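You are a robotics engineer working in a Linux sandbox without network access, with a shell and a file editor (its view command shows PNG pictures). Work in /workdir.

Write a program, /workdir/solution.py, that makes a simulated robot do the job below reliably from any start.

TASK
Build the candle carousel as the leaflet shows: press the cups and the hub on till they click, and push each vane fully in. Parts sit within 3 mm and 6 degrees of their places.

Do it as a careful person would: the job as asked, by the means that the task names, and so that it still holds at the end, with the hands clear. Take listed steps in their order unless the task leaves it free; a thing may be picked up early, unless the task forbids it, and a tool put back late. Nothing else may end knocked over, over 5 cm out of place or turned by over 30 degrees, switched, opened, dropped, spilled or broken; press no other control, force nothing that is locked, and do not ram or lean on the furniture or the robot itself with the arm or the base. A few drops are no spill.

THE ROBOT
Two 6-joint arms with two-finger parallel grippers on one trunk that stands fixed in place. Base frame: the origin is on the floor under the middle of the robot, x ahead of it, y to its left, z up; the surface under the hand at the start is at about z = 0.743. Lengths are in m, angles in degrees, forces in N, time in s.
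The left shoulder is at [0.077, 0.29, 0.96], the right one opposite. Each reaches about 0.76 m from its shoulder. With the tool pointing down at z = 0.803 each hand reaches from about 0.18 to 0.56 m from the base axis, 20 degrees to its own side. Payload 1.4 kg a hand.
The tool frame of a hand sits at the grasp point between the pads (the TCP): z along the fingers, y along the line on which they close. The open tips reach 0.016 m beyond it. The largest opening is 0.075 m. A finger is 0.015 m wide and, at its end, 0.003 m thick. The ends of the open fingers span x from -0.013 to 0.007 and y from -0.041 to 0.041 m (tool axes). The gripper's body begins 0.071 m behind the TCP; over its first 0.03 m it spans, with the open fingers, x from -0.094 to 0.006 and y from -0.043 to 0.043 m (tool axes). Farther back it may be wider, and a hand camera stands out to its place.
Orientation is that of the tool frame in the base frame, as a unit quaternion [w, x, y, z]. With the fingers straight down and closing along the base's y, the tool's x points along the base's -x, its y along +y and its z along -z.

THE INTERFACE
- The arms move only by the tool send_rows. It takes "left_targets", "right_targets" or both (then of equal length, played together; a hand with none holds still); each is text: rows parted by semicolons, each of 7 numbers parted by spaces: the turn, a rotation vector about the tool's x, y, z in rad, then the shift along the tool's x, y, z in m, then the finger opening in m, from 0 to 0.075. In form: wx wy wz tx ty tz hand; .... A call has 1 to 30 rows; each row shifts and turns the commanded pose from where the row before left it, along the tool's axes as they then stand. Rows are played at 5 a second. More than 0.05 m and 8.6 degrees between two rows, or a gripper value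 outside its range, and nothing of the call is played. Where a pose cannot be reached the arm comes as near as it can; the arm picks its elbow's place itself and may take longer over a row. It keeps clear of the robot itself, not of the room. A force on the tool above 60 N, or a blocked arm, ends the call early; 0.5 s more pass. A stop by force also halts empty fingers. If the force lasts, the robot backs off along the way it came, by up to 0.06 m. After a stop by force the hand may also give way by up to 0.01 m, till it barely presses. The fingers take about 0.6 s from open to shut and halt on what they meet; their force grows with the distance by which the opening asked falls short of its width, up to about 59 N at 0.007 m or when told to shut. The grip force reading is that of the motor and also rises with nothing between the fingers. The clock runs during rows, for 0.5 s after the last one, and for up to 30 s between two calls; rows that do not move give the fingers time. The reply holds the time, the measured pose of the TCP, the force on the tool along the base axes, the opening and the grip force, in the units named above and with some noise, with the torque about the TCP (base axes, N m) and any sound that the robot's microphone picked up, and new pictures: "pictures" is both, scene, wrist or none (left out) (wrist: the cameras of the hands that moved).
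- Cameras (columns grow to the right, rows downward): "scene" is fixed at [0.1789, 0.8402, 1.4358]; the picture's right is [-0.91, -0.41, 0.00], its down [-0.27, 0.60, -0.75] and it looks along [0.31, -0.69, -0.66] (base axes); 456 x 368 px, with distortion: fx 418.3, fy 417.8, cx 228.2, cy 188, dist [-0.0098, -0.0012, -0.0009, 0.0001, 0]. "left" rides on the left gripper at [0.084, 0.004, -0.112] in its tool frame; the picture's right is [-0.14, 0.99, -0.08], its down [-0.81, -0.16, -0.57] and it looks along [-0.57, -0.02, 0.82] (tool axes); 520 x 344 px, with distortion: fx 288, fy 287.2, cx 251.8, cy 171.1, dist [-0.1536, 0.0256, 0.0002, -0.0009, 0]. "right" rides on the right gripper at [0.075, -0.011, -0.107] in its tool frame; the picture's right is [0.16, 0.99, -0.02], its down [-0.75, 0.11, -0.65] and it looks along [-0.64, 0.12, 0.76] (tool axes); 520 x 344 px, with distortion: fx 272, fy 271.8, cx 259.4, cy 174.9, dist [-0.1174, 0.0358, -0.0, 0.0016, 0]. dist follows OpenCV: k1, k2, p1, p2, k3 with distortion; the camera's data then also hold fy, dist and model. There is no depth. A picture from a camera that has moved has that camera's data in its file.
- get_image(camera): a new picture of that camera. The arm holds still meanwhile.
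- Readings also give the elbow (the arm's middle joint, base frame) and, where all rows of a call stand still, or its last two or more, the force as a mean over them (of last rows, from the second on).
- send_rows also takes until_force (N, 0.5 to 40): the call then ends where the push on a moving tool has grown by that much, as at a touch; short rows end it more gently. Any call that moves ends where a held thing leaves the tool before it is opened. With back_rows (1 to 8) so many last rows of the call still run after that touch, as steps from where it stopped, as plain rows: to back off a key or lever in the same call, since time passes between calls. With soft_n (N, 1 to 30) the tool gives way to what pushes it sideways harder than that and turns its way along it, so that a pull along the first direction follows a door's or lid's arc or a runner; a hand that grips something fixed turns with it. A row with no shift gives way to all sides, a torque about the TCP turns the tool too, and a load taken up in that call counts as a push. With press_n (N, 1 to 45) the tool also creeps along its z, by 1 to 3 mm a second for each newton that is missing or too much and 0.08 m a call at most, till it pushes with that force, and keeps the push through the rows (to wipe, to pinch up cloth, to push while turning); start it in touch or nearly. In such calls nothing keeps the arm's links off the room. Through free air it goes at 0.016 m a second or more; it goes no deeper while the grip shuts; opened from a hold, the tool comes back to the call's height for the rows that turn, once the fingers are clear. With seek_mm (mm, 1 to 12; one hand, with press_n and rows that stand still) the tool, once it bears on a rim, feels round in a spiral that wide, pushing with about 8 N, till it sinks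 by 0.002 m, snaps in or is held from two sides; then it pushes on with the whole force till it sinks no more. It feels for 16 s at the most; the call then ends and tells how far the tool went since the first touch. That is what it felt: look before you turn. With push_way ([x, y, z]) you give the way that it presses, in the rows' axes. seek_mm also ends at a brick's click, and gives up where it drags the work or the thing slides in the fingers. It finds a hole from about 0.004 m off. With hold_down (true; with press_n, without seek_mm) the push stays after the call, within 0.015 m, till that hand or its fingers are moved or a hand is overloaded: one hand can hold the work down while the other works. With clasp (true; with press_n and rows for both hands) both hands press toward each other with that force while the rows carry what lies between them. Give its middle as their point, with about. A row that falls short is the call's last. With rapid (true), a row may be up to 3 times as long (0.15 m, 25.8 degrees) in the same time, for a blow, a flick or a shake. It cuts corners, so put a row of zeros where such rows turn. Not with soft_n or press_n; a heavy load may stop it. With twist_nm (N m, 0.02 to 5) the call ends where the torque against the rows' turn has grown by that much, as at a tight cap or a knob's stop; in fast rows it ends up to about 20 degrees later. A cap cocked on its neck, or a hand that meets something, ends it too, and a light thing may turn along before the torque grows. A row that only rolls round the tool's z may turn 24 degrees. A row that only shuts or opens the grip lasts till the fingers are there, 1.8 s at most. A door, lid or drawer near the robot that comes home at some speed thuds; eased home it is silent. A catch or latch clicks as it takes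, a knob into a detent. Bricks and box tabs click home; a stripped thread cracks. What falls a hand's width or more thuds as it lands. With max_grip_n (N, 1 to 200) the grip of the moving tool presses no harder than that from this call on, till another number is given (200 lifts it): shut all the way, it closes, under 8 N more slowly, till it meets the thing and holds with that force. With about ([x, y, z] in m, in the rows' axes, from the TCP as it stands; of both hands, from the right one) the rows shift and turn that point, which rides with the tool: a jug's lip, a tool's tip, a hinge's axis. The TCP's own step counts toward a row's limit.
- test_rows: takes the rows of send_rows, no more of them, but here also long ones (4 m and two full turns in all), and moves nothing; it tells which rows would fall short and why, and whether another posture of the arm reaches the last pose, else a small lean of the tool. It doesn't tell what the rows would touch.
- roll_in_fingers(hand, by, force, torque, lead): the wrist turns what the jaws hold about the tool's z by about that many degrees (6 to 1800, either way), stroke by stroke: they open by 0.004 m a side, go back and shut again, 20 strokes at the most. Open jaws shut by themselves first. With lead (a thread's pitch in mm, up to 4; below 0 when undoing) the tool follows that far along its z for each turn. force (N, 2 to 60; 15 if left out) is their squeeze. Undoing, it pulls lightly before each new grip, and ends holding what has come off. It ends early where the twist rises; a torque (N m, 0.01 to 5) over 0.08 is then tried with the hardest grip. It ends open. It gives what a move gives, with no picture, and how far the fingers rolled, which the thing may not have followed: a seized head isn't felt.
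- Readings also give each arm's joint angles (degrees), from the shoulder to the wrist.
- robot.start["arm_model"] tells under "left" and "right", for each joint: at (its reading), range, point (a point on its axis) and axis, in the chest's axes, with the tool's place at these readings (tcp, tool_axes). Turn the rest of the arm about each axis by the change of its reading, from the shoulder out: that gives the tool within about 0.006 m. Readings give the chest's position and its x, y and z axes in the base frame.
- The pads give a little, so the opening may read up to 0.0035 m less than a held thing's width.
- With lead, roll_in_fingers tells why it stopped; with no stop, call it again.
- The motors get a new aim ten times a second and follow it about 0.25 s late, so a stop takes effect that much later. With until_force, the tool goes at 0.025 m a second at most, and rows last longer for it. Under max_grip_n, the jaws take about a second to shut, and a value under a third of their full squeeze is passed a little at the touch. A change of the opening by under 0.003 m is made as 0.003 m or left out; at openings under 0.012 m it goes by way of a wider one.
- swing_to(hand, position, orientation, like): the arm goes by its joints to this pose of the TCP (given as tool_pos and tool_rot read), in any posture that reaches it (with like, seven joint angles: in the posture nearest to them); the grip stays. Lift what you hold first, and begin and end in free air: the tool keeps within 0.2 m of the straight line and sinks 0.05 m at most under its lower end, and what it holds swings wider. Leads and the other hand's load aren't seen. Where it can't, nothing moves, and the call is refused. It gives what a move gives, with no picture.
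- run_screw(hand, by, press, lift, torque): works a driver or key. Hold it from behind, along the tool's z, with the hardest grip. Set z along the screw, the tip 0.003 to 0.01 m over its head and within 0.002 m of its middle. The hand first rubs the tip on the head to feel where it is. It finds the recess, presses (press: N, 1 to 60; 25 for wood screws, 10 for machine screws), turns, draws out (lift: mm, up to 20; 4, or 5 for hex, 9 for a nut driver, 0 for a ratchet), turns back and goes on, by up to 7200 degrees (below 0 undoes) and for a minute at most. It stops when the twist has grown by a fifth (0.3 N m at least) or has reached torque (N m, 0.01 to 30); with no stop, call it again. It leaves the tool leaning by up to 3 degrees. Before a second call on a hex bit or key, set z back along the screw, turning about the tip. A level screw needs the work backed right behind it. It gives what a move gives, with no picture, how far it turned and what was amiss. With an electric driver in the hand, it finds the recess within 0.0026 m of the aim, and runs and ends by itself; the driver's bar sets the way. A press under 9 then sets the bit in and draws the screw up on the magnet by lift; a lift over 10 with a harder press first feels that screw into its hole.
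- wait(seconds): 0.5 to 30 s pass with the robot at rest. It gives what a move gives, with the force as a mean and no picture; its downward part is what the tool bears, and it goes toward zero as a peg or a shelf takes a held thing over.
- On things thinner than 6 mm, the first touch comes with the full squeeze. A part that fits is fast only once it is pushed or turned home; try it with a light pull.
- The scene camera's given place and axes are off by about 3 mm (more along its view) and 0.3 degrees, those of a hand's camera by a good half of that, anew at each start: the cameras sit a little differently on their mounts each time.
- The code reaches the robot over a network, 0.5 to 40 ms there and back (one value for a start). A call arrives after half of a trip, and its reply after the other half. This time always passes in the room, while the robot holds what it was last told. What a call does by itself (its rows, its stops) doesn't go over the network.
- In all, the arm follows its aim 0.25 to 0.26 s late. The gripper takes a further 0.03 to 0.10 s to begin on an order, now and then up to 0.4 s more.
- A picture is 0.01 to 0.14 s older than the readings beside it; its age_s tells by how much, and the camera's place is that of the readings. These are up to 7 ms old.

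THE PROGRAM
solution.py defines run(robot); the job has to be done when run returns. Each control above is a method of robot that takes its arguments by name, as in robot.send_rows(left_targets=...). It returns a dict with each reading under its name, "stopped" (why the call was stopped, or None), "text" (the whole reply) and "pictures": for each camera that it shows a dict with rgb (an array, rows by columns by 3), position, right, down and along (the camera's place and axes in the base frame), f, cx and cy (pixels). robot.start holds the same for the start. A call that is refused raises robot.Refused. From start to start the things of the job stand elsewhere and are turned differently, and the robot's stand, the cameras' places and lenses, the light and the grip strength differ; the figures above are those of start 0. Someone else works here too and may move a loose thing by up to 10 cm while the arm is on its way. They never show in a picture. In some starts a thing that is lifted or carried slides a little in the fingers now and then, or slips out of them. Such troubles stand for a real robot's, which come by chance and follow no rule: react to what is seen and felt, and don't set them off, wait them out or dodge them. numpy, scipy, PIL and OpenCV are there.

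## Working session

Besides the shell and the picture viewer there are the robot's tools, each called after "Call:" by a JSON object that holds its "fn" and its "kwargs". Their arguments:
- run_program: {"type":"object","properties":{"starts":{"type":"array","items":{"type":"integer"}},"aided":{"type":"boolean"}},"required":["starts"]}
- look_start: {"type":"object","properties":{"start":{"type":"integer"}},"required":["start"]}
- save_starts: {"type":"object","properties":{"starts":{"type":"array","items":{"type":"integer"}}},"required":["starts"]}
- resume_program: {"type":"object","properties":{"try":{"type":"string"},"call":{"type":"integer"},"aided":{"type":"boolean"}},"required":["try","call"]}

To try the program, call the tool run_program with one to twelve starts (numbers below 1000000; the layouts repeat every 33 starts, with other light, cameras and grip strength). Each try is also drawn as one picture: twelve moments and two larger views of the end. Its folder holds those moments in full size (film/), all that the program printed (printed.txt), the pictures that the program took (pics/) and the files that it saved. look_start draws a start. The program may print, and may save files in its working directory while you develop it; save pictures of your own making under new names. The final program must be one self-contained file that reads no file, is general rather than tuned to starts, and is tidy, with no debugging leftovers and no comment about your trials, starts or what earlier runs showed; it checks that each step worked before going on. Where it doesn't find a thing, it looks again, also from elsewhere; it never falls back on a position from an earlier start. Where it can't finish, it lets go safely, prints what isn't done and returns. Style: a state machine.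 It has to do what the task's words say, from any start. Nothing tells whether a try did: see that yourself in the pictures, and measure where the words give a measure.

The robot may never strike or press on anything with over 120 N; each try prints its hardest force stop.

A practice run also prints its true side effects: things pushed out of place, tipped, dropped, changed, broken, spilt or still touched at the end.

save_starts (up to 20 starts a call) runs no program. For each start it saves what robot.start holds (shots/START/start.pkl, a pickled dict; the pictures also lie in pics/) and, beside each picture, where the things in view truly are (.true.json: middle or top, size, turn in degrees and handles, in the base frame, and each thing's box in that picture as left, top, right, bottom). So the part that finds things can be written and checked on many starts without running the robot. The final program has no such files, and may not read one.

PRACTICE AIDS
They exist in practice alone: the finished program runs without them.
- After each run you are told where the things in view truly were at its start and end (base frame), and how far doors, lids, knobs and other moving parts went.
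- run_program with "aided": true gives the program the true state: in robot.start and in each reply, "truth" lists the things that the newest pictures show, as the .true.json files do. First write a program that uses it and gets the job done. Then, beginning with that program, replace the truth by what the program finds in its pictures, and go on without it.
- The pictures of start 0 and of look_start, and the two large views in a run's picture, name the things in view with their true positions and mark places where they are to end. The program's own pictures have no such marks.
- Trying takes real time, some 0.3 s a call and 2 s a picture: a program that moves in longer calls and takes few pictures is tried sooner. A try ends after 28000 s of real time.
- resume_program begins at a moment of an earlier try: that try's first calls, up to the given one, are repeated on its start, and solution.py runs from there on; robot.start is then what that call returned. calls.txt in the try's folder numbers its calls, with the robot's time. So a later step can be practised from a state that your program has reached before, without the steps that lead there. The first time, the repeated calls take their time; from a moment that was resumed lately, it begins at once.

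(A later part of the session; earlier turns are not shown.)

Call:
{"fn": "run_program", "kwargs": {"starts": [99,100,101,102,103,104,105,106], "aided": true}}

```text
start 99: the program ran to its end; ended at 2554 s after 2047 calls; force stops 0; side effects: none; picture: runs/048_start99/film.png
truly, at the start (base frame, m): carousel foot middle [0.483, 0.079, 0.778], turned -70.0 degrees; carousel spindle middle [0.631, -0.128, 0.84], turned -159.0 degrees; little fir middle [0.321, 0.012, 0.772], turned 152.0 degrees; little fir middle [0.368, -0.139, 0.772], turned -95.0 degrees; little fir middle [0.44, -0.233, 0.772], turned -125.0 degrees; red candle middle [0.299, 0.369, 0.775], turned 165.0 degrees; red candle middle [0.667, 0.072, 0.775], turned 104.0 degrees; red candle middle [0.298, 0.474, 0.775], turned -37.0 degrees; red candle middle [0.322, -0.092, 0.775], turned 118.0 degrees; fan vane middle [0.433, 0.466, 0.758], turned -91.0 degrees; fan vane middle [0.499, 0.465, 0.758], turned -91.0 degrees; fan vane middle [0.565, 0.464, 0.758], turned -91.0 degrees; fan vane middle [0.43, 0.332, 0.758], turned -91.0 degrees; fan vane middle [0.497, 0.331, 0.758], turned -91.0 degrees; fan vane middle [0.563, 0.33, 0.758], turned -91.0 degrees; candle cup middle [0.3, 0.134, 0.756], turned 66.0 degrees
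truly, at the end (base frame, m): carousel foot middle [0.449, 0.055, 0.778], turned -35.0 degrees; carousel spindle middle [0.449, 0.055, 0.863], turned -43.0 degrees; little fir middle [0.437, 0.094, 0.804], turned -25.0 degrees; little fir middle [0.489, 0.046, 0.804], turned -2.0 degrees; little fir middle [0.421, 0.025, 0.804], turned 6.0 degrees; red candle middle [0.365, 0.039, 0.806], turned 85.0 degrees; red candle middle [0.533, 0.071, 0.806], turned 101.0 degrees; red candle middle [0.465, -0.029, 0.806], turned -134.0 degrees; red candle middle [0.433, 0.139, 0.806], turned 155.0 degrees; fan vane middle [0.387, 0.069, 0.958], turned 167.0 degrees; fan vane middle [0.43, 0.115, 0.958], turned 107.0 degrees; fan vane middle [0.406, 0.008, 0.958], turned -133.0 degrees; fan vane middle [0.492, 0.102, 0.958], turned 47.0 degrees; fan vane middle [0.511, 0.041, 0.958], turned -13.0 degrees; candle cup middle [0.433, 0.139, 0.773], turned 93.0 degrees; candle cup middle [0.365, 0.039, 0.773], turned 26.0 degrees
A cup is fitted.
A cup is fitted.
A cup is fitted.
A cup is fitted.
A candle is fitted.
A candle is fitted.
A candle is fitted.
A candle is fitted.
A spindle is fitted.
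A fir is fitted.
A fir is fitted.
A fir is fitted.
A hub is fitted.
A vane is fitted.
A vane is fitted.
The vane did not go home; trying again.
The vane did not go home; trying again.
The vane did not go home; trying again.
Setback in 'align': left hand out of reach, approached as far as the arm can
The vane did not go home; trying again.
Setback in 'grasp': the fingers did not close on the vane as they should
A vane is fitted.
A vane is fitted.
The vane did not go home; trying again.
The vane did not go home; trying again.
The vane did not go home; trying again.
The vane did not go home; trying again.
The vane did not go home; trying again.
The vane did not go home; trying again.
The vane did not go home; trying again.
The vane did not go home; trying again.
The vane did not go home; trying again.
A vane is fitted.
The vane did not go home; trying again.
A vane is fitted.
Not done: a vane is not fully home, a vane is not fully home, a vane is not fully home.

start 100: the program ran to its end; ended at 2591 s after 1874 calls; force stops 0; side effects: none; picture: runs/048_start100/film.png
truly, at the start (base frame, m): carousel foot middle [0.564, 0.049, 0.779], turned -103.0 degrees; carousel spindle middle [0.617, -0.272, 0.845], turned 107.0 degrees; little fir middle [0.466, -0.252, 0.773], turned 120.0 degrees; little fir middle [0.379, 0.331, 0.773], turned -119.0 degrees; little fir middle [0.352, -0.117, 0.773], turned -17.0 degrees; red candle middle [0.345, 0.141, 0.776], turned -171.0 degrees; red candle middle [0.314, 0.33, 0.776], turned 81.0 degrees; red candle middle [0.375, -0.174, 0.776], turned -74.0 degrees; red candle middle [0.439, -0.363, 0.776], turned -116.0 degrees; fan vane middle [0.49, 0.389, 0.758], turned -87.0 degrees; fan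 vane middle [0.557, 0.393, 0.758], turned -87.0 degrees; fan vane middle [0.625, 0.396, 0.758], turned -87.0 degrees; fan vane middle [0.496, 0.266, 0.758], turned -87.0 degrees; fan vane middle [0.563, 0.269, 0.758], turned -87.0 degrees; fan vane middle [0.631, 0.272, 0.758], turned -87.0 degrees; candle cup middle [0.37, -0.072, 0.756], turned -109.0 degrees
truly, at the end (base frame, m): carousel foot middle [0.416, 0.008, 0.779], turned -119.0 degrees; carousel spindle middle [0.416, 0.008, 0.869], turned -17.0 degrees; little fir middle [0.387, 0.04, 0.806], turned 57.0 degrees; little fir middle [0.458, 0.018, 0.806], turned 58.0 degrees; little fir middle [0.403, -0.033, 0.806], turned 162.0 degrees; red candle middle [0.502, 0.033, 0.809], turned -174.0 degrees; red candle middle [0.329, -0.017, 0.809], turned 5.0 degrees; red candle middle [0.39, 0.096, 0.809], turned -47.0 degrees; red candle middle [0.44, -0.079, 0.809], turned -73.0 degrees; fan vane middle [0.397, -0.058, 0.969], turned -106.0 degrees; fan vane middle [0.35, -0.008, 0.97], turned -166.0 degrees; fan vane middle [0.37, 0.056, 0.97], turned 134.0 degrees; fan vane middle [0.486, 0.026, 0.969], turned 14.0 degrees; fan vane middle [0.435, 0.074, 0.97], turned 74.0 degrees; fan vane middle [0.465, -0.042, 0.969], turned -46.0 degrees; candle cup middle [0.329, -0.017, 0.774], turned -79.0 degrees
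A cup is fitted.
A cup is fitted.
A cup is fitted.
A cup is fitted.
A candle is fitted.
A candle is fitted.
A candle is fitted.
A candle is fitted.
A spindle is fitted.
A fir is fitted.
A fir is fitted.
A fir is fitted.
A hub is fitted.
The vane did not go home; trying again.
The vane did not go home; trying again.
The vane did not go home; trying again.
A vane is fitted.
The vane did not go home; trying again.
A vane is fitted.
The vane did not go home; trying again.
A vane is fitted.
Setback in 'audit': a candle is not where it was
The vane did not go home; trying again.
A vane is fitted.
Setback in 'audit': a candle is not where it was
A vane is fitted.
Setback in 'audit': a candle is not where it was
Setback in 'audit': a candle is not where it was
A vane is fitted.
Setback in 'audit': a candle is not where it was
Setback in 'audit': a candle is not where it was
Setback in 'audit': a candle is not where it was
Setback in 'audit': a candle is not where it was
Setback in 'audit': a candle is not where it was
Not done: a vane is not fully home.

start 101: the program ran to its end; ended at 3015 s after 2029 calls; force stops 1, the hardest at 86 N; side effects: none; picture: runs/048_start101/film.png
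truly, at the start (base frame, m): carousel foot middle [0.541, -0.006, 0.77], turned -59.0 degrees; carousel spindle middle [0.702, -0.21, 0.834], turned -30.0 degrees; little fir middle [0.348, -0.013, 0.764], turned -100.0 degrees; little fir middle [0.335, 0.467, 0.764], turned -26.0 degrees; little fir middle [0.407, -0.216, 0.764], turned 100.0 degrees; red candle middle [0.503, -0.345, 0.767], turned -61.0 degrees; red candle middle [0.307, 0.418, 0.767], turned -96.0 degrees; red candle middle [0.495, -0.181, 0.767], turned 128.0 degrees; red candle middle [0.324, -0.057, 0.767], turned -178.0 degrees; fan vane middle [0.456, 0.336, 0.75], turned -74.0 degrees; fan vane middle [0.518, 0.353, 0.75], turned -74.0 degrees; fan vane middle [0.58, 0.371, 0.75], turned -74.0 degrees; fan vane middle [0.489, 0.218, 0.75], turned -74.0 degrees; fan vane middle [0.551, 0.236, 0.75], turned -74.0 degrees; fan vane middle [0.613, 0.253, 0.75], turned -74.0 degrees; candle cup middle [0.441, -0.302, 0.747], turned 102.0 degrees
truly, at the end (base frame, m): carousel foot middle [0.616, -0.155, 0.77], turned 11.0 degrees; carousel spindle middle [0.602, -0.337, 0.784], turned 170.0 degrees; little fir middle [0.549, -0.187, 0.762], turned -131.0 degrees; little fir middle [0.662, -0.324, 0.822], turned 62.0 degrees; little fir middle [0.654, -0.388, 0.785], turned 36.0 degrees; red candle middle [0.666, -0.083, 0.799], turned 39.0 degrees; red candle middle [0.694, -0.202, 0.8], turned -126.0 degrees; red candle middle [0.567, -0.228, 0.798], turned -130.0 degrees; red candle middle [0.544, -0.106, 0.798], turned -92.0 degrees; fan vane middle [0.456, 0.336, 0.75], turned -74.0 degrees; fan vane middle [0.518, 0.353, 0.75], turned -74.0 degrees; fan vane middle [0.58,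 0.371, 0.75], turned -74.0 degrees; fan vane middle [0.489, 0.218, 0.75], turned -74.0 degrees; fan vane middle [0.551, 0.236, 0.75], turned -74.0 degrees; fan vane middle [0.613, 0.253, 0.75], turned -74.0 degrees; candle cup middle [0.69, -0.204, 0.767], turned -174.0 degrees
A cup is fitted.
Setback in 'grasp': the fingers did not close on the cup as they should
A cup is fitted.
Setback in 'grasp': the fingers did not close on the cup as they should
A cup is fitted.
The cup did not go home; trying again.
Setback in 'press': stopped in row 3 (right hand): the force on the tool passed its limit at 86 N (the readings are from after the stop); the commanded pose is now the measured one
Setback in 'sight': a foot is not where it was
The cup did not go home; trying again.
Setback in 'review': a cup is not where it was
Setback in 'grasp': the fingers did not close on the cup as they should
Setback in 'grasp': the fingers did not close on the cup as they should
Setback in 'grasp': the fingers did not close on the cup as they should
A cup is fitted.
A candle is fitted.
A candle is fitted.
A candle is fitted.
A candle is fitted.
A spindle is fitted.
A fir is fitted.
A fir is fitted.
A fir is fitted.
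Setback in 'inspect': the hub did not stay in its place
The hub did not go home; trying again.
The hub did not go home; trying again.
The hub did not go home; trying again.
Setback in 'back_out': right hand out of reach, approached as far as the arm can
Setback in 'review': a foot is not where it was
Setback in 'approach': a hub is not where it was
Setback in 'choose': no way to fit a hub
Not done: 1 x hub not fitted, 6 x vane not fitted.

start 102: the program ran to its end; ended at 2383 s after 1488 calls; force stops 0; side effects: none; picture: runs/048_start102/film.png
truly, at the start (base frame, m): carousel foot middle [0.467, -0.024, 0.785], turned -101.0 degrees; carousel spindle middle [0.48, -0.279, 0.854], turned -10.0 degrees; little fir middle [0.305, -0.05, 0.779], turned 60.0 degrees; little fir middle [0.425, 0.41, 0.779], turned 21.0 degrees; little fir middle [0.628, -0.111, 0.779], turned 84.0 degrees; red candle middle [0.365, 0.368, 0.782], turned -97.0 degrees; red candle middle [0.284, -0.151, 0.782], turned 40.0 degrees; red candle middle [0.343, -0.364, 0.782], turned -18.0 degrees; red candle middle [0.273, 0.055, 0.782], turned -17.0 degrees; fan vane middle [0.475, 0.307, 0.762], turned -90.0 degrees; fan vane middle [0.54, 0.306, 0.762], turned -90.0 degrees; fan vane middle [0.606, 0.306, 0.762], turned -90.0 degrees; fan vane middle [0.474, 0.173, 0.762], turned -90.0 degrees; fan vane middle [0.54, 0.173, 0.762], turned -90.0 degrees; fan vane middle [0.605, 0.172, 0.762], turned -90.0 degrees; candle cup middle [0.338, -0.427, 0.761], turned 179.0 degrees
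truly, at the end (base frame, m): carousel foot middle [0.467, -0.024, 0.785], turned -101.0 degrees; carousel spindle middle [0.467, -0.024, 0.879], turned 54.0 degrees; little fir middle [0.472, 0.021, 0.813], turned 67.0 degrees; little fir middle [0.426, -0.042, 0.813], turned 31.0 degrees; little fir middle [0.504, -0.051, 0.813], turned 132.0 degrees; red candle middle [0.414, 0.054, 0.815], turned -152.0 degrees; red candle middle [0.546, 0.029, 0.815], turned 74.0 degrees; red candle middle [0.389, -0.077, 0.816], turned 30.0 degrees; red candle middle [0.52, -0.102, 0.815], turned -64.0 degrees; fan vane middle [0.475, 0.307, 0.762], turned -90.0 degrees; fan vane middle [0.54, 0.306, 0.762], turned -90.0 degrees; fan vane middle [0.606, 0.306, 0.762], turned -90.0 degrees; fan vane middle [0.409, -0.063, 0.984], turned -146.0 degrees; fan vane middle [0.472, -0.1, 0.983], turned -87.0 degrees; fan vane middle [0.404, 0.007, 0.984], turned 154.0 degrees; candle cup middle [0.414, 0.054, 0.78], turned -166.0 degrees
A cup is fitted.
A cup is fitted.
Setback in 'press': stopped in row 10 (right hand): the arm was blocked; the commanded pose is now the measured one
The cup did not go home; trying again.
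A cup is fitted.
A cup is fitted.
A candle is fitted.
A candle is fitted.
A candle is fitted.
A candle is fitted.
A spindle is fitted.
A fir is fitted.
A fir is fitted.
A fir is fitted.
Setback in 'carry': stopped in row 4 (right hand): the held thing left the tool; the commanded pose is now the measured one
A hub is fitted.
A vane is fitted.
A vane is fitted.
The vane did not go home; trying again.
The vane did not go home; trying again.
A vane is fitted.
Setback in 'audit': a fir is not where it was
Setback in 'choose': no way to fit a fir
Setback in 'choose': no way to fit a fir
Setback in 'choose': no way to fit a fir
Setback in 'choose': no way to fit a fir
Setback in 'choose': no way to fit a fir
Setback in 'choose': no way to fit a fir
Setback in 'choose': no way to fit a fir
Setback in 'choose': no way to fit a fir
Setback in 'approach': a fir is not where it was
Not done: 1 x fir not fitted, 3 x vane not fitted.

start 103: the program ran to its end; ended at 2000 s after 1456 calls; force stops 0; side effects: none; picture: runs/048_start103/film.png
truly, at the start (base frame, m): carousel foot middle [0.503, 0.124, 0.786], turned -83.0 degrees; carousel spindle middle [0.608, -0.098, 0.855], turned -84.0 degrees; little fir middle [0.368, -0.048, 0.779], turned -145.0 degrees; little fir middle [0.385, 0.45, 0.779], turned -159.0 degrees; little fir middle [0.478, -0.077, 0.779], turned -165.0 degrees; red candle middle [0.688, 0.159, 0.783], turned 13.0 degrees; red candle middle [0.35, 0.208, 0.783], turned -13.0 degrees; red candle middle [0.403, 0.616, 0.783], turned -75.0 degrees; red candle middle [0.329, 0.018, 0.783], turned 53.0 degrees; fan vane middle [0.48, 0.464, 0.762], turned -86.0 degrees; fan vane middle [0.548, 0.469, 0.762], turned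 -86.0 degrees; fan vane middle [0.615, 0.474, 0.762], turned -86.0 degrees; fan vane middle [0.49, 0.327, 0.762], turned -86.0 degrees; fan vane middle [0.558, 0.332, 0.762], turned -86.0 degrees; fan vane middle [0.625, 0.337, 0.762], turned -86.0 degrees; candle cup middle [0.346, 0.095, 0.761], turned 8.0 degrees
truly, at the end (base frame, m): carousel foot middle [0.392, 0.042, 0.786], turned -53.0 degrees; carousel spindle middle [0.392, 0.042, 0.881], turned -5.0 degrees; little fir middle [0.388, -0.004, 0.814], turned -73.0 degrees; little fir middle [0.354, 0.068, 0.814], turned -175.0 degrees; little fir middle [0.434, 0.061, 0.814], turned -91.0 degrees; red candle middle [0.298, 0.056, 0.816], turned -42.0 degrees; red candle middle [0.486, 0.028, 0.817], turned -35.0 degrees; red candle middle [0.406, 0.136, 0.816], turned -142.0 degrees; red candle middle [0.379, -0.052, 0.817], turned 43.0 degrees; fan vane middle [0.48, 0.464, 0.762], turned -86.0 degrees; fan vane middle [0.548, 0.469, 0.762], turned -86.0 degrees; fan vane middle [0.615, 0.474, 0.762], turned -86.0 degrees; fan vane middle [0.49, 0.327, 0.762], turned -86.0 degrees; fan vane middle [0.558, 0.332, 0.762], turned -86.0 degrees; fan vane middle [0.625, 0.337, 0.762], turned -86.0 degrees; candle cup middle [0.406, 0.137, 0.78], turned -17.0 degrees
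A cup is fitted.
A cup is fitted.
A cup is fitted.
A cup is fitted.
A candle is fitted.
A candle is fitted.
A candle is fitted.
A candle is fitted.
The spindle did not go home; trying again.
The spindle did not go home; trying again.
The spindle did not go home; trying again.
A spindle is fitted.
A fir is fitted.
The fir did not go home; trying again.
A fir is fitted.
A fir is fitted.
Setback in 'inspect': the hub did not stay in its place
Setback in 'choose': no way to fit a hub
Setback in 'choose': no way to fit a hub
Not done: 1 x hub not fitted, 6 x vane not fitted.

start 104: the program ran to its end; ended at 2382 s after 1743 calls; force stops 0; side effects: none; picture: runs/048_start104/film.png
truly, at the start (base frame, m): carousel foot middle [0.666, 0.022, 0.774], turned 25.0 degrees; carousel spindle middle [0.661, -0.25, 0.835], turned -92.0 degrees; little fir middle [0.421, -0.122, 0.768], turned 179.0 degrees; little fir middle [0.596, 0.214, 0.768], turned -48.0 degrees; little fir middle [0.458, -0.05, 0.768], turned -172.0 degrees; red candle middle [0.36, 0.4, 0.771], turned 131.0 degrees; red candle middle [0.465, 0.595, 0.771], turned -156.0 degrees; red candle middle [0.364, 0.486, 0.771], turned 127.0 degrees; red candle middle [0.5, -0.296, 0.771], turned 120.0 degrees; fan vane middle [0.588, 0.471, 0.756], turned -103.0 degrees; fan vane middle [0.648, 0.457, 0.756], turned -103.0 degrees; fan vane middle [0.707, 0.443, 0.756], turned -103.0 degrees; fan vane middle [0.558, 0.343, 0.756], turned -103.0 degrees; fan vane middle [0.617, 0.329, 0.756], turned -103.0 degrees; fan vane middle [0.677, 0.315, 0.756], turned -103.0 degrees; candle cup middle [0.39, 0.145, 0.753], turned -165.0 degrees
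truly, at the end (base frame, m): carousel foot middle [0.456, 0.086, 0.774], turned 57.0 degrees; carousel spindle middle [0.456, 0.086, 0.858], turned -103.0 degrees; little fir middle [0.484, 0.116, 0.799], turned 74.0 degrees; little fir middle [0.468, 0.048, 0.799], turned 143.0 degrees; little fir middle [0.417, 0.095, 0.799], turned 174.0 degrees; red candle middle [0.474, 0.003, 0.801], turned 83.0 degrees; red candle middle [0.538, 0.103, 0.802], turned 155.0 degrees; red candle middle [0.438, 0.168, 0.802], turned 78.0 degrees; red candle middle [0.374, 0.067, 0.801], turned 163.0 degrees; fan vane middle [0.39, 0.098, 0.951], turned 169.0 degrees; fan vane middle [0.621, 0.464, 0.747], turned -12.0 degrees; fan vane middle [0.707, 0.443, 0.756], turned -103.0 degrees; fan vane middle [0.5, 0.136, 0.951], turned 49.0 degrees; fan vane middle [0.519, 0.074, 0.951], turned -11.0 degrees; fan vane middle [0.434, 0.148, 0.951], turned 109.0 degrees; candle cup middle [0.474, 0.004, 0.77], turned 174.0 degrees
A cup is fitted.
A cup is fitted.
A cup is fitted.
A cup is fitted.
A candle is fitted.
A candle is fitted.
A candle is fitted.
A candle is fitted.
A spindle is fitted.
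A fir is fitted.
A fir is fitted.
A fir is fitted.
A hub is fitted.
The vane did not go home; trying again.
A vane is fitted.
A vane is fitted.
A vane is fitted.
A vane is fitted.
Setback in 'lift': stopped in row 6 (left hand): the held thing left the tool; the commanded pose is now the measured one
Setback in 'choose': no way to fit a vane
Setback in 'choose': no way to fit a vane
Setback in 'choose': no way to fit a vane
Setback in 'choose': no way to fit a vane
Setback in 'choose': no way to fit a vane
Setback in 'choose': no way to fit a vane
Setback in 'choose': no way to fit a vane
Setback in 'choose': no way to fit a vane
Setback in 'choose': no way to fit a vane
Not done: 2 x vane not fitted.

start 105: the program ran to its end; ended at 1110 s after 797 calls; force stops 0; side effects: candle cup on the floor; picture: runs/048_start105/film.png
truly, at the start (base frame, m): carousel foot middle [0.574, -0.13, 0.777], turned -102.0 degrees; carousel spindle middle [0.715, -0.39, 0.844], turned 179.0 degrees; little fir middle [0.362, 0.156, 0.771], turned -105.0 degrees; little fir middle [0.373, -0.407, 0.771], turned -55.0 degrees; little fir middle [0.387, 0.344, 0.771], turned 80.0 degrees; red candle middle [0.529, -0.334, 0.774], turned -158.0 degrees; red candle middle [0.377, 0.206, 0.774], turned -50.0 degrees; red candle middle [0.504, -0.414, 0.774], turned 113.0 degrees; red candle middle [0.349, -0.522, 0.774], turned 63.0 degrees; fan vane middle [0.571, 0.263, 0.756], turned -104.0 degrees; fan vane middle [0.634, 0.247, 0.756], turned -104.0 degrees; fan vane middle [0.696, 0.231, 0.756], turned -104.0 degrees; fan vane middle [0.54, 0.144, 0.756], turned -104.0 degrees; fan vane middle [0.603, 0.128, 0.756], turned -104.0 degrees;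 fan vane middle [0.665, 0.112, 0.756], turned -104.0 degrees; candle cup middle [0.391, -0.042, 0.754], turned -62.0 degrees
truly, at the end (base frame, m): carousel foot middle [0.417, -0.004, 0.802], turned -113.0 degrees; carousel spindle middle [0.715, -0.39, 0.844], turned 179.0 degrees; little fir middle [0.362, 0.156, 0.771], turned -105.0 degrees; little fir middle [0.373, -0.407, 0.771], turned -55.0 degrees; little fir middle [0.387, 0.344, 0.771], turned 80.0 degrees; red candle middle [0.529, -0.334, 0.774], turned -158.0 degrees; red candle middle [0.377, 0.206, 0.774], turned -50.0 degrees; red candle middle [0.504, -0.414, 0.774], turned 113.0 degrees; red candle middle [0.349, -0.522, 0.774], turned 63.0 degrees; fan vane middle [0.571, 0.263, 0.756], turned -104.0 degrees; fan vane middle [0.634, 0.247, 0.756], turned -104.0 degrees; fan vane middle [0.696, 0.231, 0.756], turned -104.0 degrees; fan vane middle [0.54, 0.144, 0.756], turned -104.0 degrees; fan vane middle [0.603, 0.128, 0.756], turned -104.0 degrees; fan vane middle [0.665, 0.112, 0.756], turned -104.0 degrees; candle cup middle [0.466, -0.419, 0.016], turned -143.0 degrees
A cup is fitted.
A cup is fitted.
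A cup is fitted.
The cup did not go home; trying again.
Setback in 'sight': a foot is not where it was
Setback in 'carry': no place for the cup
Setback in 'carry': no place for the cup
Setback in 'carry': no place for the cup
Not done: 1 x cup not fitted, 4 x candle not fitted, 1 x spindle not fitted, 3 x fir not fitted, 1 x hub not fitted, 6 x vane not fitted.

start 106: the program ran to its end; ended at 2853 s after 1937 calls; force stops 0; side effects: none; picture: runs/048_start106/film.png
truly, at the start (base frame, m): carousel foot middle [0.471, 0.018, 0.767], turned -75.0 degrees; carousel spindle middle [0.524, -0.269, 0.829], turned -46.0 degrees; little fir middle [0.498, -0.163, 0.761], turned 50.0 degrees; little fir middle [0.378, -0.345, 0.761], turned -170.0 degrees; little fir middle [0.326, 0.527, 0.761], turned 172.0 degrees; red candle middle [0.327, -0.41, 0.764], turned -50.0 degrees; red candle middle [0.388, 0.47, 0.764], turned -146.0 degrees; red candle middle [0.607, -0.053, 0.764], turned 76.0 degrees; red candle middle [0.646, 0.476, 0.764], turned -123.0 degrees; fan vane middle [0.452, 0.338, 0.748], turned -81.0 degrees; fan vane middle [0.51, 0.347, 0.748], turned -81.0 degrees; fan vane middle [0.568, 0.356, 0.748], turned -81.0 degrees; fan vane middle [0.473, 0.205, 0.748], turned -81.0 degrees; fan vane middle [0.531, 0.214, 0.748], turned -81.0 degrees; fan vane middle [0.59, 0.224, 0.748], turned -81.0 degrees; candle cup middle [0.217, -0.313, 0.745], turned 142.0 degrees
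truly, at the end (base frame, m): carousel foot middle [0.357, -0.049, 0.767], turned -56.0 degrees; carousel spindle middle [0.358, -0.049, 0.851], turned -142.0 degrees; little fir middle [0.332, -0.017, 0.792], turned -17.0 degrees; little fir middle [0.343, -0.087, 0.792], turned 124.0 degrees; little fir middle [0.398, -0.043, 0.792], turned -88.0 degrees; red candle middle [0.44, -0.066, 0.794], turned 32.0 degrees; red candle middle [0.341, -0.132, 0.794], turned 132.0 degrees; red candle middle [0.374, 0.034, 0.794], turned 97.0 degrees; fan vane middle [0.289, -0.038, 0.945], turned 170.0 degrees; fan vane middle [0.318, -0.098, 0.946], turned -129.0 degrees; fan vane middle [0.334, 0.012, 0.945], turned 110.0 degrees; fan vane middle [0.419, -0.06, 0.946], turned -9.0 degrees; fan vane middle [0.398, 0.0, 0.946], turned 51.0 degrees; fan vane middle [0.381, -0.113, 0.945], turned -70.0 degrees; candle cup middle [0.274, -0.033, 0.762], turned -107.0 degrees; candle cup middle [0.374, 0.034, 0.762], turned -54.0 degrees
Setback in 'press': stopped in row 3 (left hand): the arm was blocked; the commanded pose is now the measured one
The cup did not go home; trying again.
A cup is fitted.
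Setback in 'approach': a cup is not where it was
A cup is fitted.
A cup is fitted.
Setback in 'press': stopped in row 3 (right hand): the arm was blocked; the commanded pose is now the measured one
The cup did not go home; trying again.
A cup is fitted.
A candle is fitted.
A candle is fitted.
A candle is fitted.
A candle is fitted.
A spindle is fitted.
A fir is fitted.
A fir is fitted.
A fir is fitted.
A hub is fitted.
The vane did not go home; trying again.
A vane is fitted.
A vane is fitted.
A vane is fitted.
The vane did not go home; trying again.
A vane is fitted.
A vane is fitted.
The vane did not go home; trying again.
A vane is fitted.
Not done: a vane is not fully home, a vane is not fully home, a vane is not fully home, a vane is not fully home, a vane is not fully home.
```

```bash
cd /workdir; grep -v "check_hold\|fit confirm" runs/048_start105/dev.txt | sed -n 1,260p | cut -c1-170
```

```text
  survey t104 c88 parts 20
choose t104 c88 JOB carry left cup [391.7 -39.9 741.9] -> [450.  270.  744.8] pitch 29 cost 0.0
  approach t140 c101 miss [ 0.3 -0.2  0.2]
  grasp t142 c102 width 22.6 of 23.1
  lift t145 c104 
  carry t150 c107 hold [-0.9  0.5 -0.8] [ 0.1  0.1 -0.3]
  set_down t154 c111 
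  release t158 c113 
      turn cup 0.0
  review t166 c118 
choose t166 c118 JOB carry right cup [ 352.9 -196.   741.9] -> [ 470.  -480.   744.8] pitch 29 cost 0.0
  approach t182 c129 miss [-0.2 -0.3 -0. ]
  grasp t184 c130 width 23.5 of 23.1
  lift t187 c132 
  carry t193 c135 hold [-0.2  0.6  0.2] [-0.7  0.4  0.4]
  set_down t197 c139 
  release t200 c141 
      fit likeness [41] cup 0.18 [ 0.2  0.7 -1.1] [ 0.2 -0.   0. ]
      turn cup -0.0
  review t209 c146 
choose t209 c146 JOB slide right foot [ 572.9 -128.1  744.8] -> [ 410.  -120.   744.8] turn 39 pitch 29 cost 0.0
  approach t227 c160 miss [2.3 0.1 0.4]
  grasp t229 c161 width 5.5 of 5.4
  slide t238 c165 
  release t241 c167 
      turn foot -4.0
  review t249 c172 
choose t249 c172 JOB carry right cup [ 389.3 -472.   742.1] -> [ 497.  -154.8  763.7] pitch 21 cost 0.1
  approach t264 c185 miss [-0.5 -0.5 -0.1]
  grasp t267 c186 width 22.6 of 23.1
  lift t270 c188 
  carry t275 c191 hold [-0.3  0.2 -1. ] [-1.9  2.9  0.8]
      fit sight [51, 52] foot 0.72 [ 1.7  1.8 -0.9] [-0.  -0.  -0.2]
  sight t282 c196 rel [-2.8 -0.9 39.9] [-1.7 -0.2  0.3]
      fit measure [53, 54] foot 0.70 [ 0.5 -0.1 -0.7] [0.  0.  0.2] cup 0.54 [-0.   1.1  1.4] [ 0.1 -2.6 -0.1]
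    seen rel [-2.4  0.5 20.4] [ 0.1 -2.4 -0.2]
      fit measure [55, 56] foot 0.71 [ 0.2  0.9 -0.1] [0.  0.  0.4] cup 0.54 [ 0.2  0.3 -0.5] [ 1.6 -0.1 -0.3]
    seen rel [-0.8 -0.7 11.3] [ 1.5 -0.1 -0.6]
  align t290 c210 rel [ 0.2 -0.1 10.1] [-0.1  0.2  0. ]
  insert t293 c213 rel [0.9 0.2 7.4] [ 0.  -0.1  0.1]
      push 5 0.0 left 5.4 [-0.2 -0.1  3.1]
      push 5 0.1 left 4.6 [-2.3 -1.7  2.1]
      push 5 0.0 left 5.2 [2.6 1.  3.2]
      push 12 0.0 left 2.6 [1.5 0.3 8.3]
      push 12 0.3 left 1.2 [-0.5 -0.2  9.8]
      push 12 0.0 left 1.5 [ 0.6  1.2 10.3]
      push 20 0.0 left -1.9 [ 0.3  0.2 16.4]
      push 20 0.3 left -2.8 [-1.5  0.6 16.4]
      push 20 0.0 left -2.7 [ 0.  -0.7 17.7]
   !! 313.2 {'heard': 'snap'}
      push 28 0.0 left -8.8 [ 0.1 -0.1 21.8]
  press t316 c226 rel [0.6 0.3 0.1] [ 0.2 -0.3 -0.2]
  release t320 c228 
      fit measure [57] foot 0.56 [-1.  -1.2  0.6] [ 0.  -0.  -0.2] cup 0.61 [ 2.3 -1.7 -0.8] [-1.7 -1.8  0.5]
    seen rel [ 3.3 -0.3 -1.3] [-1.7 -1.8  0.6]
## A cup is fitted.
  inspect t320 c230 
choose t320 c230 JOB carry right cup [ 474.8 -480.   743.8] -> [449.6 -35.4 761.9] pitch 21 cost 0.1
  approach t334 c244 miss [ 0.1  0.4 -0.2]
  grasp t336 c245 width 23.5 of 23.1
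  lift t339 c247 
  carry t345 c250 hold [-0.2  0.4 -1.7] [ 0.5  2.5 -0.1]
      fit sight [62, 63] foot 0.74 [-1.1 -0.   0.1] [ 0.   0.  -0.1]
  sight t355 c255 rel [-0.3  2.9 38.1] [ 5.6 -3.   0.2]
      fit measure [64, 65] foot 0.73 [ 0.5  0.5 -0.6] [ 0. -0.  0.] cup 0.52 [-0.9 -0.7  1.6] [ 0.2 -0.9 -0. ]
    seen rel [-2.1 -0.9 20.3] [ 0.3 -1.  -0.1]
      fit measure [66, 67] foot 0.78 [-0.   0.4  0.4] [ 0.  -0.   0.2] cup 0.52 [ 0.   0.1 -0.3] [-0.6 -0.5 -0.1]
    seen rel [ 0.1 -0.9 10.9] [-0.7 -0.5 -0.3]
  align t366 c272 rel [0.2 0.1 8.8] [-0.1 -0.  -0.2]
  insert t369 c276 rel [0.3 0.  5.9] [-0.1 -0.1 -0.2]
      push 5 0.0 left 5.3 [-1.5 -0.7  3. ]
      push 5 0.1 left 5.2 [-4.9 -3.1  3.3]
      push 5 0.0 left 5.0 [-1.5 -1.7  2.9]
      push 12 0.0 left 2.7 [-0.9 -0.3  8.6]
      push 12 0.3 left 2.2 [ 3.2  1.6 10.7]
      push 12 0.0 left 2.0 [ 0.3  0.2 10.4]
      push 20 0.0 left -0.8 [-1.9 -0.7 15.6]
      push 20 0.3 left -2.5 [ 1.5  0.3 17.6]
      push 20 0.0 left -3.3 [ 1.1  0.5 16.2]
   !! 391.0 {'heard': 'snap'}
      push 20 0.0 left -4.5 [ 0.1  0.6 16.8]
  press t393 c289 rel [-0.2  0.6  0.8] [ 0.3 -0.2  0.2]
  release t397 c291 
      fit measure [68] foot 0.63 [ 0.3 -2.   0.3] [0.  0.  0.3] cup 0.62 [ 1.4  1.2 -0.1] [ 2.9 -0.2  0.7]
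    seen rel [ 1.6  3.1 -0.5] [ 2.9 -0.2  0.4]
## A cup is fitted.
  inspect t397 c293 
choose t397 c293 JOB carry right cup [ 415.6 -333.1  742. ] -> [ 381.1 -203.7  761.8] pitch 29 cost 0.0
  approach t410 c305 miss [ 0.4 -0.1 -0.3]
  grasp t412 c306 width 23.2 of 23.1
  lift t416 c308 
  carry t421 c311 hold [ 1.   0.9 -4.4] [-0.6  2.7  0.1]
      fit sight [73, 74] foot 0.73 [-0.8  1.6  1.3] [ 0.  -0.   0.1]
  sight t430 c316 rel [ 0.  -0.4 35.9] [ 1.1 -1.3  0.2]
      fit measure [75, 76] foot 0.67 [-0.1  0.4 -0.6] [ 0.   0.  -0.1] cup 0.44 [-0.3 -0.7  1.5] [ 1.2 -0.6 -0.1]
    seen rel [-0.5 -1.  21. ] [ 1.3 -0.8 -0.1]
      fit measure [77, 78] foot 0.64 [-0.3 -0.2  0.2] [ 0.  -0.  -0.2] cup 0.46 [ 0.2  0.2 -0.1] [1.5 0.1 0. ]
    seen rel [-0.   0.2 11.9] [1.6 0.3 0.1]
  align t439 c331 rel [ 0.3  0.4 10.3] [ 0.1 -0.1 -0. ]
  insert t443 c335 rel [0.4 0.4 5.5] [ 0.1 -0.3 -0. ]
      push 5 0.0 left 5.3 [1.1 0.8 2.2]
      push 5 0.1 left 5.3 [-1.8 -0.1  3.5]
      push 5 0.0 left 5.1 [0.7 0.2 1.6]
      push 12 0.0 left 3.9 [1.9 0.7 6.2]
      push 12 0.3 left 3.2 [2.2 1.1 7.8]
      push 12 0.0 left 2.7 [-1.5 -0.4  9.1]
      push 20 0.0 left 1.0 [ 1.2  0.8 12.6]
      push 20 0.3 left 0.0 [ 2.4  2.  14. ]
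      push 20 0.0 left -0.2 [ 0.3  0.9 14.1]
      push 28 0.0 left -2.8 [ 1.3  1.8 18.2]
   !! 467.5 {'heard': 'snap'}
      push 28 0.3 left -5.6 [ 2.   0.6 18.4]
      push 28 0.0 left -6.0 [ 0.8  1.9 21.7]
  press t470 c350 rel [ 0.3 -0.6  0.2] [-0.3 -0.3  0.5]
  release t474 c352 
      fit measure [79] foot 0.62 [-1.1 -4.3  0.1] [ 0.   0.  -0.3] cup 0.47 [ 1.8  2.  -2.6] [-1.9 -1.8 -0.1]
    seen rel [ 3.3  6.2 -2.7] [-1.9 -1.8  0.2]
## A cup is fitted.
  inspect t475 c354 
choose t475 c354 JOB carry left cup [453.9 269.7 742.6] -> [329.  -88.2 762.1] pitch 21 cost 0.1
  approach t488 c365 miss [-0.4  0.  -0.2]
  grasp t490 c366 width 22.3 of 23.1
  lift t493 c368 
  carry t500 c371 hold [ 2.   0.4 -4.8] [ 0.6 -2.7 -0.3]
      fit sight [84, 85] foot 0.70 [ 0.4  1.8 -0. ] [-0.   0.   0.3]
  sight t506 c376 rel [-2.9  0.7 37.8] [ 1.1 -0.9  0.1]
      fit measure [86, 87] foot 0.65 [ 0.1  1.1 -0.1] [ 0.   0.  -0.3] cup 0.59 [-0.7 -2.5  0.5] [-0.1 -0.  -0.1]
    seen rel [-1.6 -3.6 19.3] [-0.   0.1  0.5]
      fit measure [88, 89] foot 0.61 [ 0.7 -0.4 -0.4] [0.  0.  0.6] cup 0.60 [-0.3  0.  -0.2] [ 1.  -0.6  0.3]
    seen rel [-0.3  1.4 11.5] [ 0.8 -0.7 -0.3]
      fit measure [90, 91] foot 0.58 [ 0.3 -0.2 -0.4] [0.  0.  0.8] cup 0.57 [0.3 0.5 0.1] [2.  0.1 0.1]
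    seen rel [-0.2  1.8 11.4] [ 2.   0.  -0.8]
      fit measure [92, 93] foot 0.60 [ 0.   0.1 -0.1] [-0.   0.  -0.1] cup 0.59 [ 0.  -0.2 -0.4] [ 0.  -0.4  0.2]
    seen rel [-0.   0.4  9.8] [ 0.1 -0.4  0.3]
  align t524 c406 rel [ 0.7 -0.7 10.1] [-0.2 -0.1  0. ]
  insert t525 c408 rel [ 0.4 -0.8  9.7] [-0.1 -0.1  0. ]
      push 5 0.0 left 8.9 [ 2.3 -2.7  4.3]
      push 5 0.1 left 8.7 [ 1.2 -1.6  5.2]
      push 5 0.0 left 8.8 [ 2.1 -0.9  6.6]
      push 12 0.0 left 7.4 [-0.8  0.9  9.6]
      push 12 0.3 left 7.2 [ 0.6 -1.9 11.5]
      push 12 0.0 left 7.3 [-0.9  2.1 10.2]
      push 20 0.0 left 5.9 [ 1.6 -2.3 18. ]
      push 20 0.3 left 5.5 [ 0.3  0.  17.4]
      push 20 0.0 left 5.7 [-0.3 -1.6 18.5]
      push 28 0.0 left 2.6 [-0.4 -0.6 24.3]
      push 28 0.3 left 1.5 [-0.6  0.5 25.7]
      push 28 0.0 left 2.5 [ 1.9 -2.7 26.8]
      push 35 0.0 left -2.9 [ 0.5 -2.4 29.4]
      push 35 0.3 left -6.8 [ 2.  -2.9 29.7]
      push 35 0.0 left -6.9 [ 0.6 -1.4 32.2]
      push 35 0.0 left -7.0 [-0.6 -0.9 31.8]
      push 35 0.3 left -7.1 [ 1.3 -3.5 31.5]
      push 35 0.0 left -6.9 [-0.2 -2.4 31.3]
      push 42 0.0 left -8.2 [ 0.8 -2.5 36.6]
      push 42 0.3 left -13.7 [ 1.3  0.4 35.4]
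      push 42 0.0 left -13.7 [-1.6 -0.6 35.9]
      push 42 0.0 left -13.7 [-0.8 -0.5 35.8]
      push 42 0.3 left -13.8 [ 0.7 -0.7 35.6]
      push 42 0.0 left -13.7 [-0.5 -1.1 34.4]
      push 45 0.0 left -14.1 [ 1.3 -2.8 38.6]
      push 48 0.3 left -14.4 [ 2.7 -3.1 39.2]
      push 45 0.0 left -14.3 [-0.5  0.1 38.9]
      push 45 0.0 left -14.2 [-0.5 -0.2 38.8]
      push 54 0.3 left -14.3 [ 3.3 -3.  40. ]
      push 45 0.0 left -14.2 [ 1.  -2.4 38.3]
  press t578 c441 rel [ 3.3 -4.1  0.6] [-1.1 -1.   0.4]
## The cup did not go home; trying again.
      fit measure [94] foot 0.59 [-0.1  0.4  0.2] [ 0.   0.  -0.3] cup 0.34 [ 0.2  2.5 -0.2] [-2.   0.1  0.1]
    seen rel [ 3.5 -2.4  0. ] [-3.1 -0.9  0.9]
  back_out t584 c444 
      fit likeness [95] foot 0.17 [0.  0.7 0.1] [ 0.9  0.7 -0.2]
      fit likeness [96] foot 0.14 [-1.   0.9 -0.5] [-0.7 -1.3  0.3]
      fit likeness [96] hub 0.03 [0.1 0.  0.2] [ 0.1 -0.2 -0. ]
      fit sight [95, 96] foot 0.14 [-4.4  1.1  0.3] [-0.   0.   3.1]
## Setback in 'sight': a foot is not where it was
  recover t593 c452 
      fit likeness [97] foot 0.10 [ 1.4 -0.6  0.2] [-0.6 -0.   0. ]
      fit likeness [97] hub 0.04 [0.4 0.2 0.3] [ 0.5 -0.  -0.1]
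      fit likeness [98] foot 0.03 [ 0.6 -1.1 -1.2] [ 0.   0.6 -0. ]
      fit likeness [98] fir 0.16 [-0.7 -0.   0.5] [-0.  -0.4 -0. ]
      fit likeness [98] hub 0.17 [0.5 0.2 0.3] [-0.6 -0.2  0.4]
      fit likeness [99] foot 0.03 [-0.2  0.2  0. ] [0.1 0.3 0.1]
      fit find_standing [99, 98] foot 0.06 [ 0.3 -0.3 -0.4] [0. 0. 0.]
      fit find_standing [99, 98] foot 0.06 [ 0.1 -0.2  0. ] [ 0.   0.  -2.2]
      fit likeness [100] foot 0.01 [-0.1 -0.1 -0.1] [-0.   0.1 -0. ]
      fit likeness [101] foot 0.02 [-0.  -0.3  0.3] [ 0.1 -0.2 -0.1]
      fit likeness [102] foot 0.02 [-0.1 -0.4 -0.4] [-0.5  0.3 -0. ]
      fit likeness [102] hub 0.04 [0.1 0.7 1.2] [ 0.7  0.5 -0.2]
      fit likeness [102] vane 0.11 [ 1.  -0.1  2.1] [ 0.8 -0.7 -0.6]
      fit find_standing [99, 98, 101] foot 0.04 [ 0.1 -0.8  0.8] [0. 0. 0.]
      fit find_standing [99, 98, 101] foot 0.05 [-0.6 -0.4 -0.1] [ 0.   0.  -2.1]
      fit find_standing [100, 99, 98, 101] foot 0.07 [ 2.9 -0.5 -1.8] [0. 0. 0.]
      fit find_standing [100, 99, 98, 101] foot 0.06 [ 0.1 -0.  -0.7] [ 0.   0.  -2.7]
      fit find_standing [100, 99, 98, 101] foot 0.06 [-2.5  2.2  0.9] [0. 0. 0.]
      fit find_standing [100, 99, 98, 101] foot 0.06 [-0.4  0.1  0. ] [0.  0.  2.3]
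      fit find_standing [100, 99, 98, 101] foot 0.04 [-0.4 -1.   0.4] [0. 0. 0.]
      fit find_standing [100, 99, 98, 101] foot 0.06 [-0.9  0.2  0. ] [ 0.   0.  -1.3]
  search t649 c475 parts 20
      fit find_standing [128, 105, 106, 127, 123, 130, 129] foot 0.12 [-3.  -1.2 -2. ] [0. 0. 0.]
      fit find_standing [128, 105, 106, 127, 123, 130, 129] foot 0.16 [-1.4 -1.8  0.4] [ 0.   0.  -3.8]
      fit find_standing [116, 111, 108, 107, 106, 130] foot 0.13 [-1.6 -1.5 -2.2] [0. 0. 0.]
      fit find_standing [116, 111, 108, 107, 106, 130] foot 0.08 [-1.   0.7  0.4] [0.  0.  1.5]
      fit find_standing [128, 123, 106, 127, 130, 105, 129] foot 0.11 [-1.1 -0.5 -1.6] [0. 0. 0.]
      fit find_standing [128, 123, 106, 127, 130, 105, 129] foot 0.11 [-0.1 -1.  -0.2] [ 0.   0.  -0.7]
      fit find_standing [111, 115, 108, 107, 106, 130] foot 0.09 [1.3 2.2 0.5] [0. 0. 0.]
      fit find_standing [111, 115, 108, 107, 106, 130] foot 0.09 [ 0.7 -0.1 -0.4] [0.  0.  0.9]
      fit find_standing [128, 105, 127, 106, 126, 130, 129] foot 0.09 [-1.5 -0.1  1.3] [0. 0. 0.]
      fit find_standing [128, 105, 127, 106, 126, 130, 129] foot 0.07 [-0.9  1.4  1.3] [ 0.   0.  -4.4]
  survey t759 c560 parts 20
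      fit find_standing [143, 136, 134, 157, 149] foot 0.13 [ 2.9 -1.3 -2. ] [0. 0. 0.]
      fit find_standing [143, 136, 134, 157, 149] foot 0.14 [ 0.3 -1.2 -2.1] [0.  0.  3.6]
      fit find_standing [154, 134, 151, 133, 153, 152, 148] foot 0.11 [-0.4  1.3 -2.2] [0. 0. 0.]
      fit find_standing [154, 134, 151, 133, 153, 152, 148] foot 0.19 [-2.3  1.5 -0.9] [0.  0.  0.7]
      fit find_standing [155, 154, 134, 151, 157, 153, 148] foot 0.11 [-2.1  0.  -1.5] [0. 0. 0.]
      fit find_standing [155, 154, 134, 151, 157, 153, 148] foot 0.12 [ 0.1 -1.7 -1.1] [ 0.   0.  -1.3]
      fit find_standing [144, 139, 136, 134, 158, 149] foot 0.13 [-0.6 -0.5 -1.7] [0. 0. 0.]
      fit find_standing [144, 139, 136, 134, 158, 149] foot 0.14 [ 0.4  0.3 -0.6] [0.  0.  1.1]
      fit find_standing [156, 155, 154, 134, 133, 158, 153] foot 0.09 [-2.3  3.7  3.1] [0. 0. 0.]
      fit find_standing [156, 155, 154, 134, 133, 158, 153] foot 0.08 [-1.5  1.6  0.7] [ 0.   0.  -1.4]
  survey t868 c646 parts 20
      fit find_standing [184, 162, 182, 161, 181, 186, 179] foot 0.11 [ 2.4 -1.9  0.6] [0. 0. 0.]
      fit find_standing [184, 162, 182, 161, 181, 186, 179] foot 0.19 [-0.4 -0.4  0.6] [ 0.   0.  -0.5]
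      fit find_standing [172, 167, 171, 164, 162, 186] foot 0.10 [ 1.3 -2.2  2.3] [0. 0. 0.]
      fit find_standing [172, 167, 171, 164, 162, 186] foot 0.11 [-0.5  0.4  1.6] [0.  0.  0.1]
      fit find_standing [172, 170, 167, 164, 162, 186] foot 0.11 [ 4.7  0.1 -3.1] [0. 0. 0.]
      fit find_standing [172, 170, 167, 164, 162, 186] foot 0.09 [ 1.4 -1.6  0.1] [0.  0.  0.1]
      fit find_standing [184, 186, 179, 181, 161, 185, 183] foot 0.10 [ 0.7 -2.8  2. ] [0. 0. 0.]
      fit find_standing [184, 186, 179, 181, 161, 185, 183] foot 0.14 [ 0.3 -0.3  1. ] [ 0.   0.  -1.2]
      fit find_standing [172, 167, 171, 163, 164, 162, 186] foot 0.09 [-0.7  0.5 -0. ] [0. 0. 0.]
      fit find_standing [172, 167, 171, 163, 164, 162, 186] foot 0.08 [ 1.3 -1.2  1.2] [ 0.   0.  -0.9]
  survey t974 c732 parts 20
  survey t974 c732 parts 20
## Setback in 'carry': no place for the cup
  recover t984 c738 
      fit likeness [188] foot 0.09 [-0.1  0.7  0.5] [ 0.5  1.1 -0. ]
      fit likeness [188] hub 0.06 [-0.4 -0.7 -0.9] [-0.2 -0.3  0.2]
      fit likeness [189] foot 0.04 [-0.3 -1.3 -0.9] [-0.  -0.2  0. ]
      fit likeness [189] fir 0.21 [-0.9 -0.   0.7] [-0.1 -0.4 -0. ]
      fit likeness [189] hub 0.21 [-0.1  0.8  1.6] [-0.3  0.6  0.3]
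      fit likeness [190] foot 0.04 [ 0.6  0.6 -0.5] [-0.4 -0.1 -0.1]
      fit find_standing [190, 189] foot 0.06 [-1.   0.3  0.5] [0. 0. 0.]
      fit find_standing [190, 189] foot 0.06 [-0.1  0.1  0.1] [ 0.   0.  -0.3]
      fit likeness [191] foot 0.02 [-0.3 -0.7  0.3] [0.1 0.2 0. ]
      fit likeness [192] foot 0.04 [-0.2 -0.8  0.6] [-0.1 -0.6 -0.1]
      fit likeness [193] foot 0.01 [ 0.3 -0.8 -0.3] [-0.6 -0.1 -0.1]
      fit likeness [193] hub 0.05 [0.1 0.5 0.9] [ 1.3 -0.4 -0.4]
      fit likeness [193] vane 0.12 [ 1.4 -0.3  2.1] [ 0.9 -0.8 -1. ]
      fit find_standing [190, 189, 192] foot 0.04 [-2.9 -0.5 -0.2] [0. 0. 0.]
      fit find_standing [190, 189, 192] foot 0.04 [0.2 0.5 0.1] [ 0.  0. -2.]
      fit find_standing [191, 190, 189, 192] foot 0.06 [ 2.7 -1.9 -1.8] [0. 0. 0.]
      fit find_standing [191, 190, 189, 192] foot 0.07 [ 1.3 -0.  -1. ] [ 0.  0. -2.]
      fit find_standing [191, 190, 189, 192] foot 0.05 [-0.7 -0.5  1.4] [0. 0. 0.]
      fit find_standing [191, 190, 189, 192] foot 0.07 [-0.5  0.5  1.6] [0.  0.  3.2]
  search t1034 c761 parts 20
  survey t1034 c761 parts 20
      fit likeness [194] foot 0.02 [ 0.2 -0.9 -0.4] [-0.8 -0.1 -0. ]
      fit likeness [194] hub 0.05 [0.1 0.5 1.1] [-0.1 -0.1  0.1]
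      fit likeness [194] vane 0.13 [ 1.3 -0.3  2. ] [ 0.8 -0.7 -0.9]
## Setback in 'carry': no place for the cup
```

```bash
cd /workdir/dev && cat show.py zoom.py; python show.py 048_start105 a 3 1 o 84 92 93 94 95 96
```

```text
from lib import *
# show.py RUN out cols zoom [o] i j k ...   (o: overlay the parts as believed at the next view)
R=Run(sys.argv[1]); a=sys.argv[5:]; o=a[0]=='o'; ids=[int(x) for x in a[o:]]; z=float(sys.argv[4])
ims=[cv2.resize(overlay(R[i],R.parts(min(i+1,len(R)-1)),zoom=2),None,fx=z/2,fy=z/2,interpolation=cv2.INTER_AREA) if o else cv2.resize(R[i].rgb[::-1,::-1,::-1].copy(),None,fx=z,fy=z,interpolation=cv2.INTER_CUBIC) for i in ids]
mont(ims,sys.argv[2],int(sys.argv[3]),1,['%d %s'%(i,R[i].side) for i in ids])
from lib import *
# zoom.py RUN out x y z half cols i j k ...: crops about a point (mm), with overlay of the parts as believed after the view pair
R=Run(sys.argv[1]); P=np.array(sys.argv[3:6],float)*MM; half=float(sys.argv[6]); ids=sys.argv[8:]; ims=[]
for a in ids:
    i,_,k=a.partition(':'); i=int(i); v=R[i]; c=v.project(P); h=half*MM/length(v.eye-P)*v.focal[0]; z=190/h
    im=cv2.warpAffine(v.rgb[...,::-1],np.array([[z,0,190-z*c[0]],[0,z,190-z*c[1]]]),(380,380),flags=cv2.INTER_CUBIC)
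    parts=parts_of(v.after) if k=='a' else R.parts(int(k)) if k else []
    for p in parts:
        for q in (outline_of(p,v,parts,2)[1]-c)*z+190: cv2.circle(im,tuple(np.round(q*16).astype(int)),14,(255,255,0),-1,cv2.LINE_AA,4)
    ims.append(im[::-1,::-1].copy())
mont(ims,sys.argv[2],int(sys.argv[7]),1,ids)Traceback (most recent call last):
  File "/workdir/dev/show.py", line 5, in <module>
    mont(ims,sys.argv[2],int(sys.argv[3]),1,['%d %s'%(i,R[i].side) for i in ids])
    ~~~~^^^^^^^^^^^^^^^^^^^^^^^^^^^^^^^^^^^^^^^^^^^^^^^^^^^^^^^^^^^^^^^^^^^^^^^^^
  File "/workdir/dev/mont.py", line 12, in mont
    cv2.imwrite(out,M)
    ~~~~~~~~~~~^^^^^^^
cv2.error: OpenCV(4.12.0) /io/opencv/modules/imgcodecs/src/loadsave.cpp:1051: error: (-2:Unspecified error) could not find a writer for the specified extension in function 'imwrite_'
```

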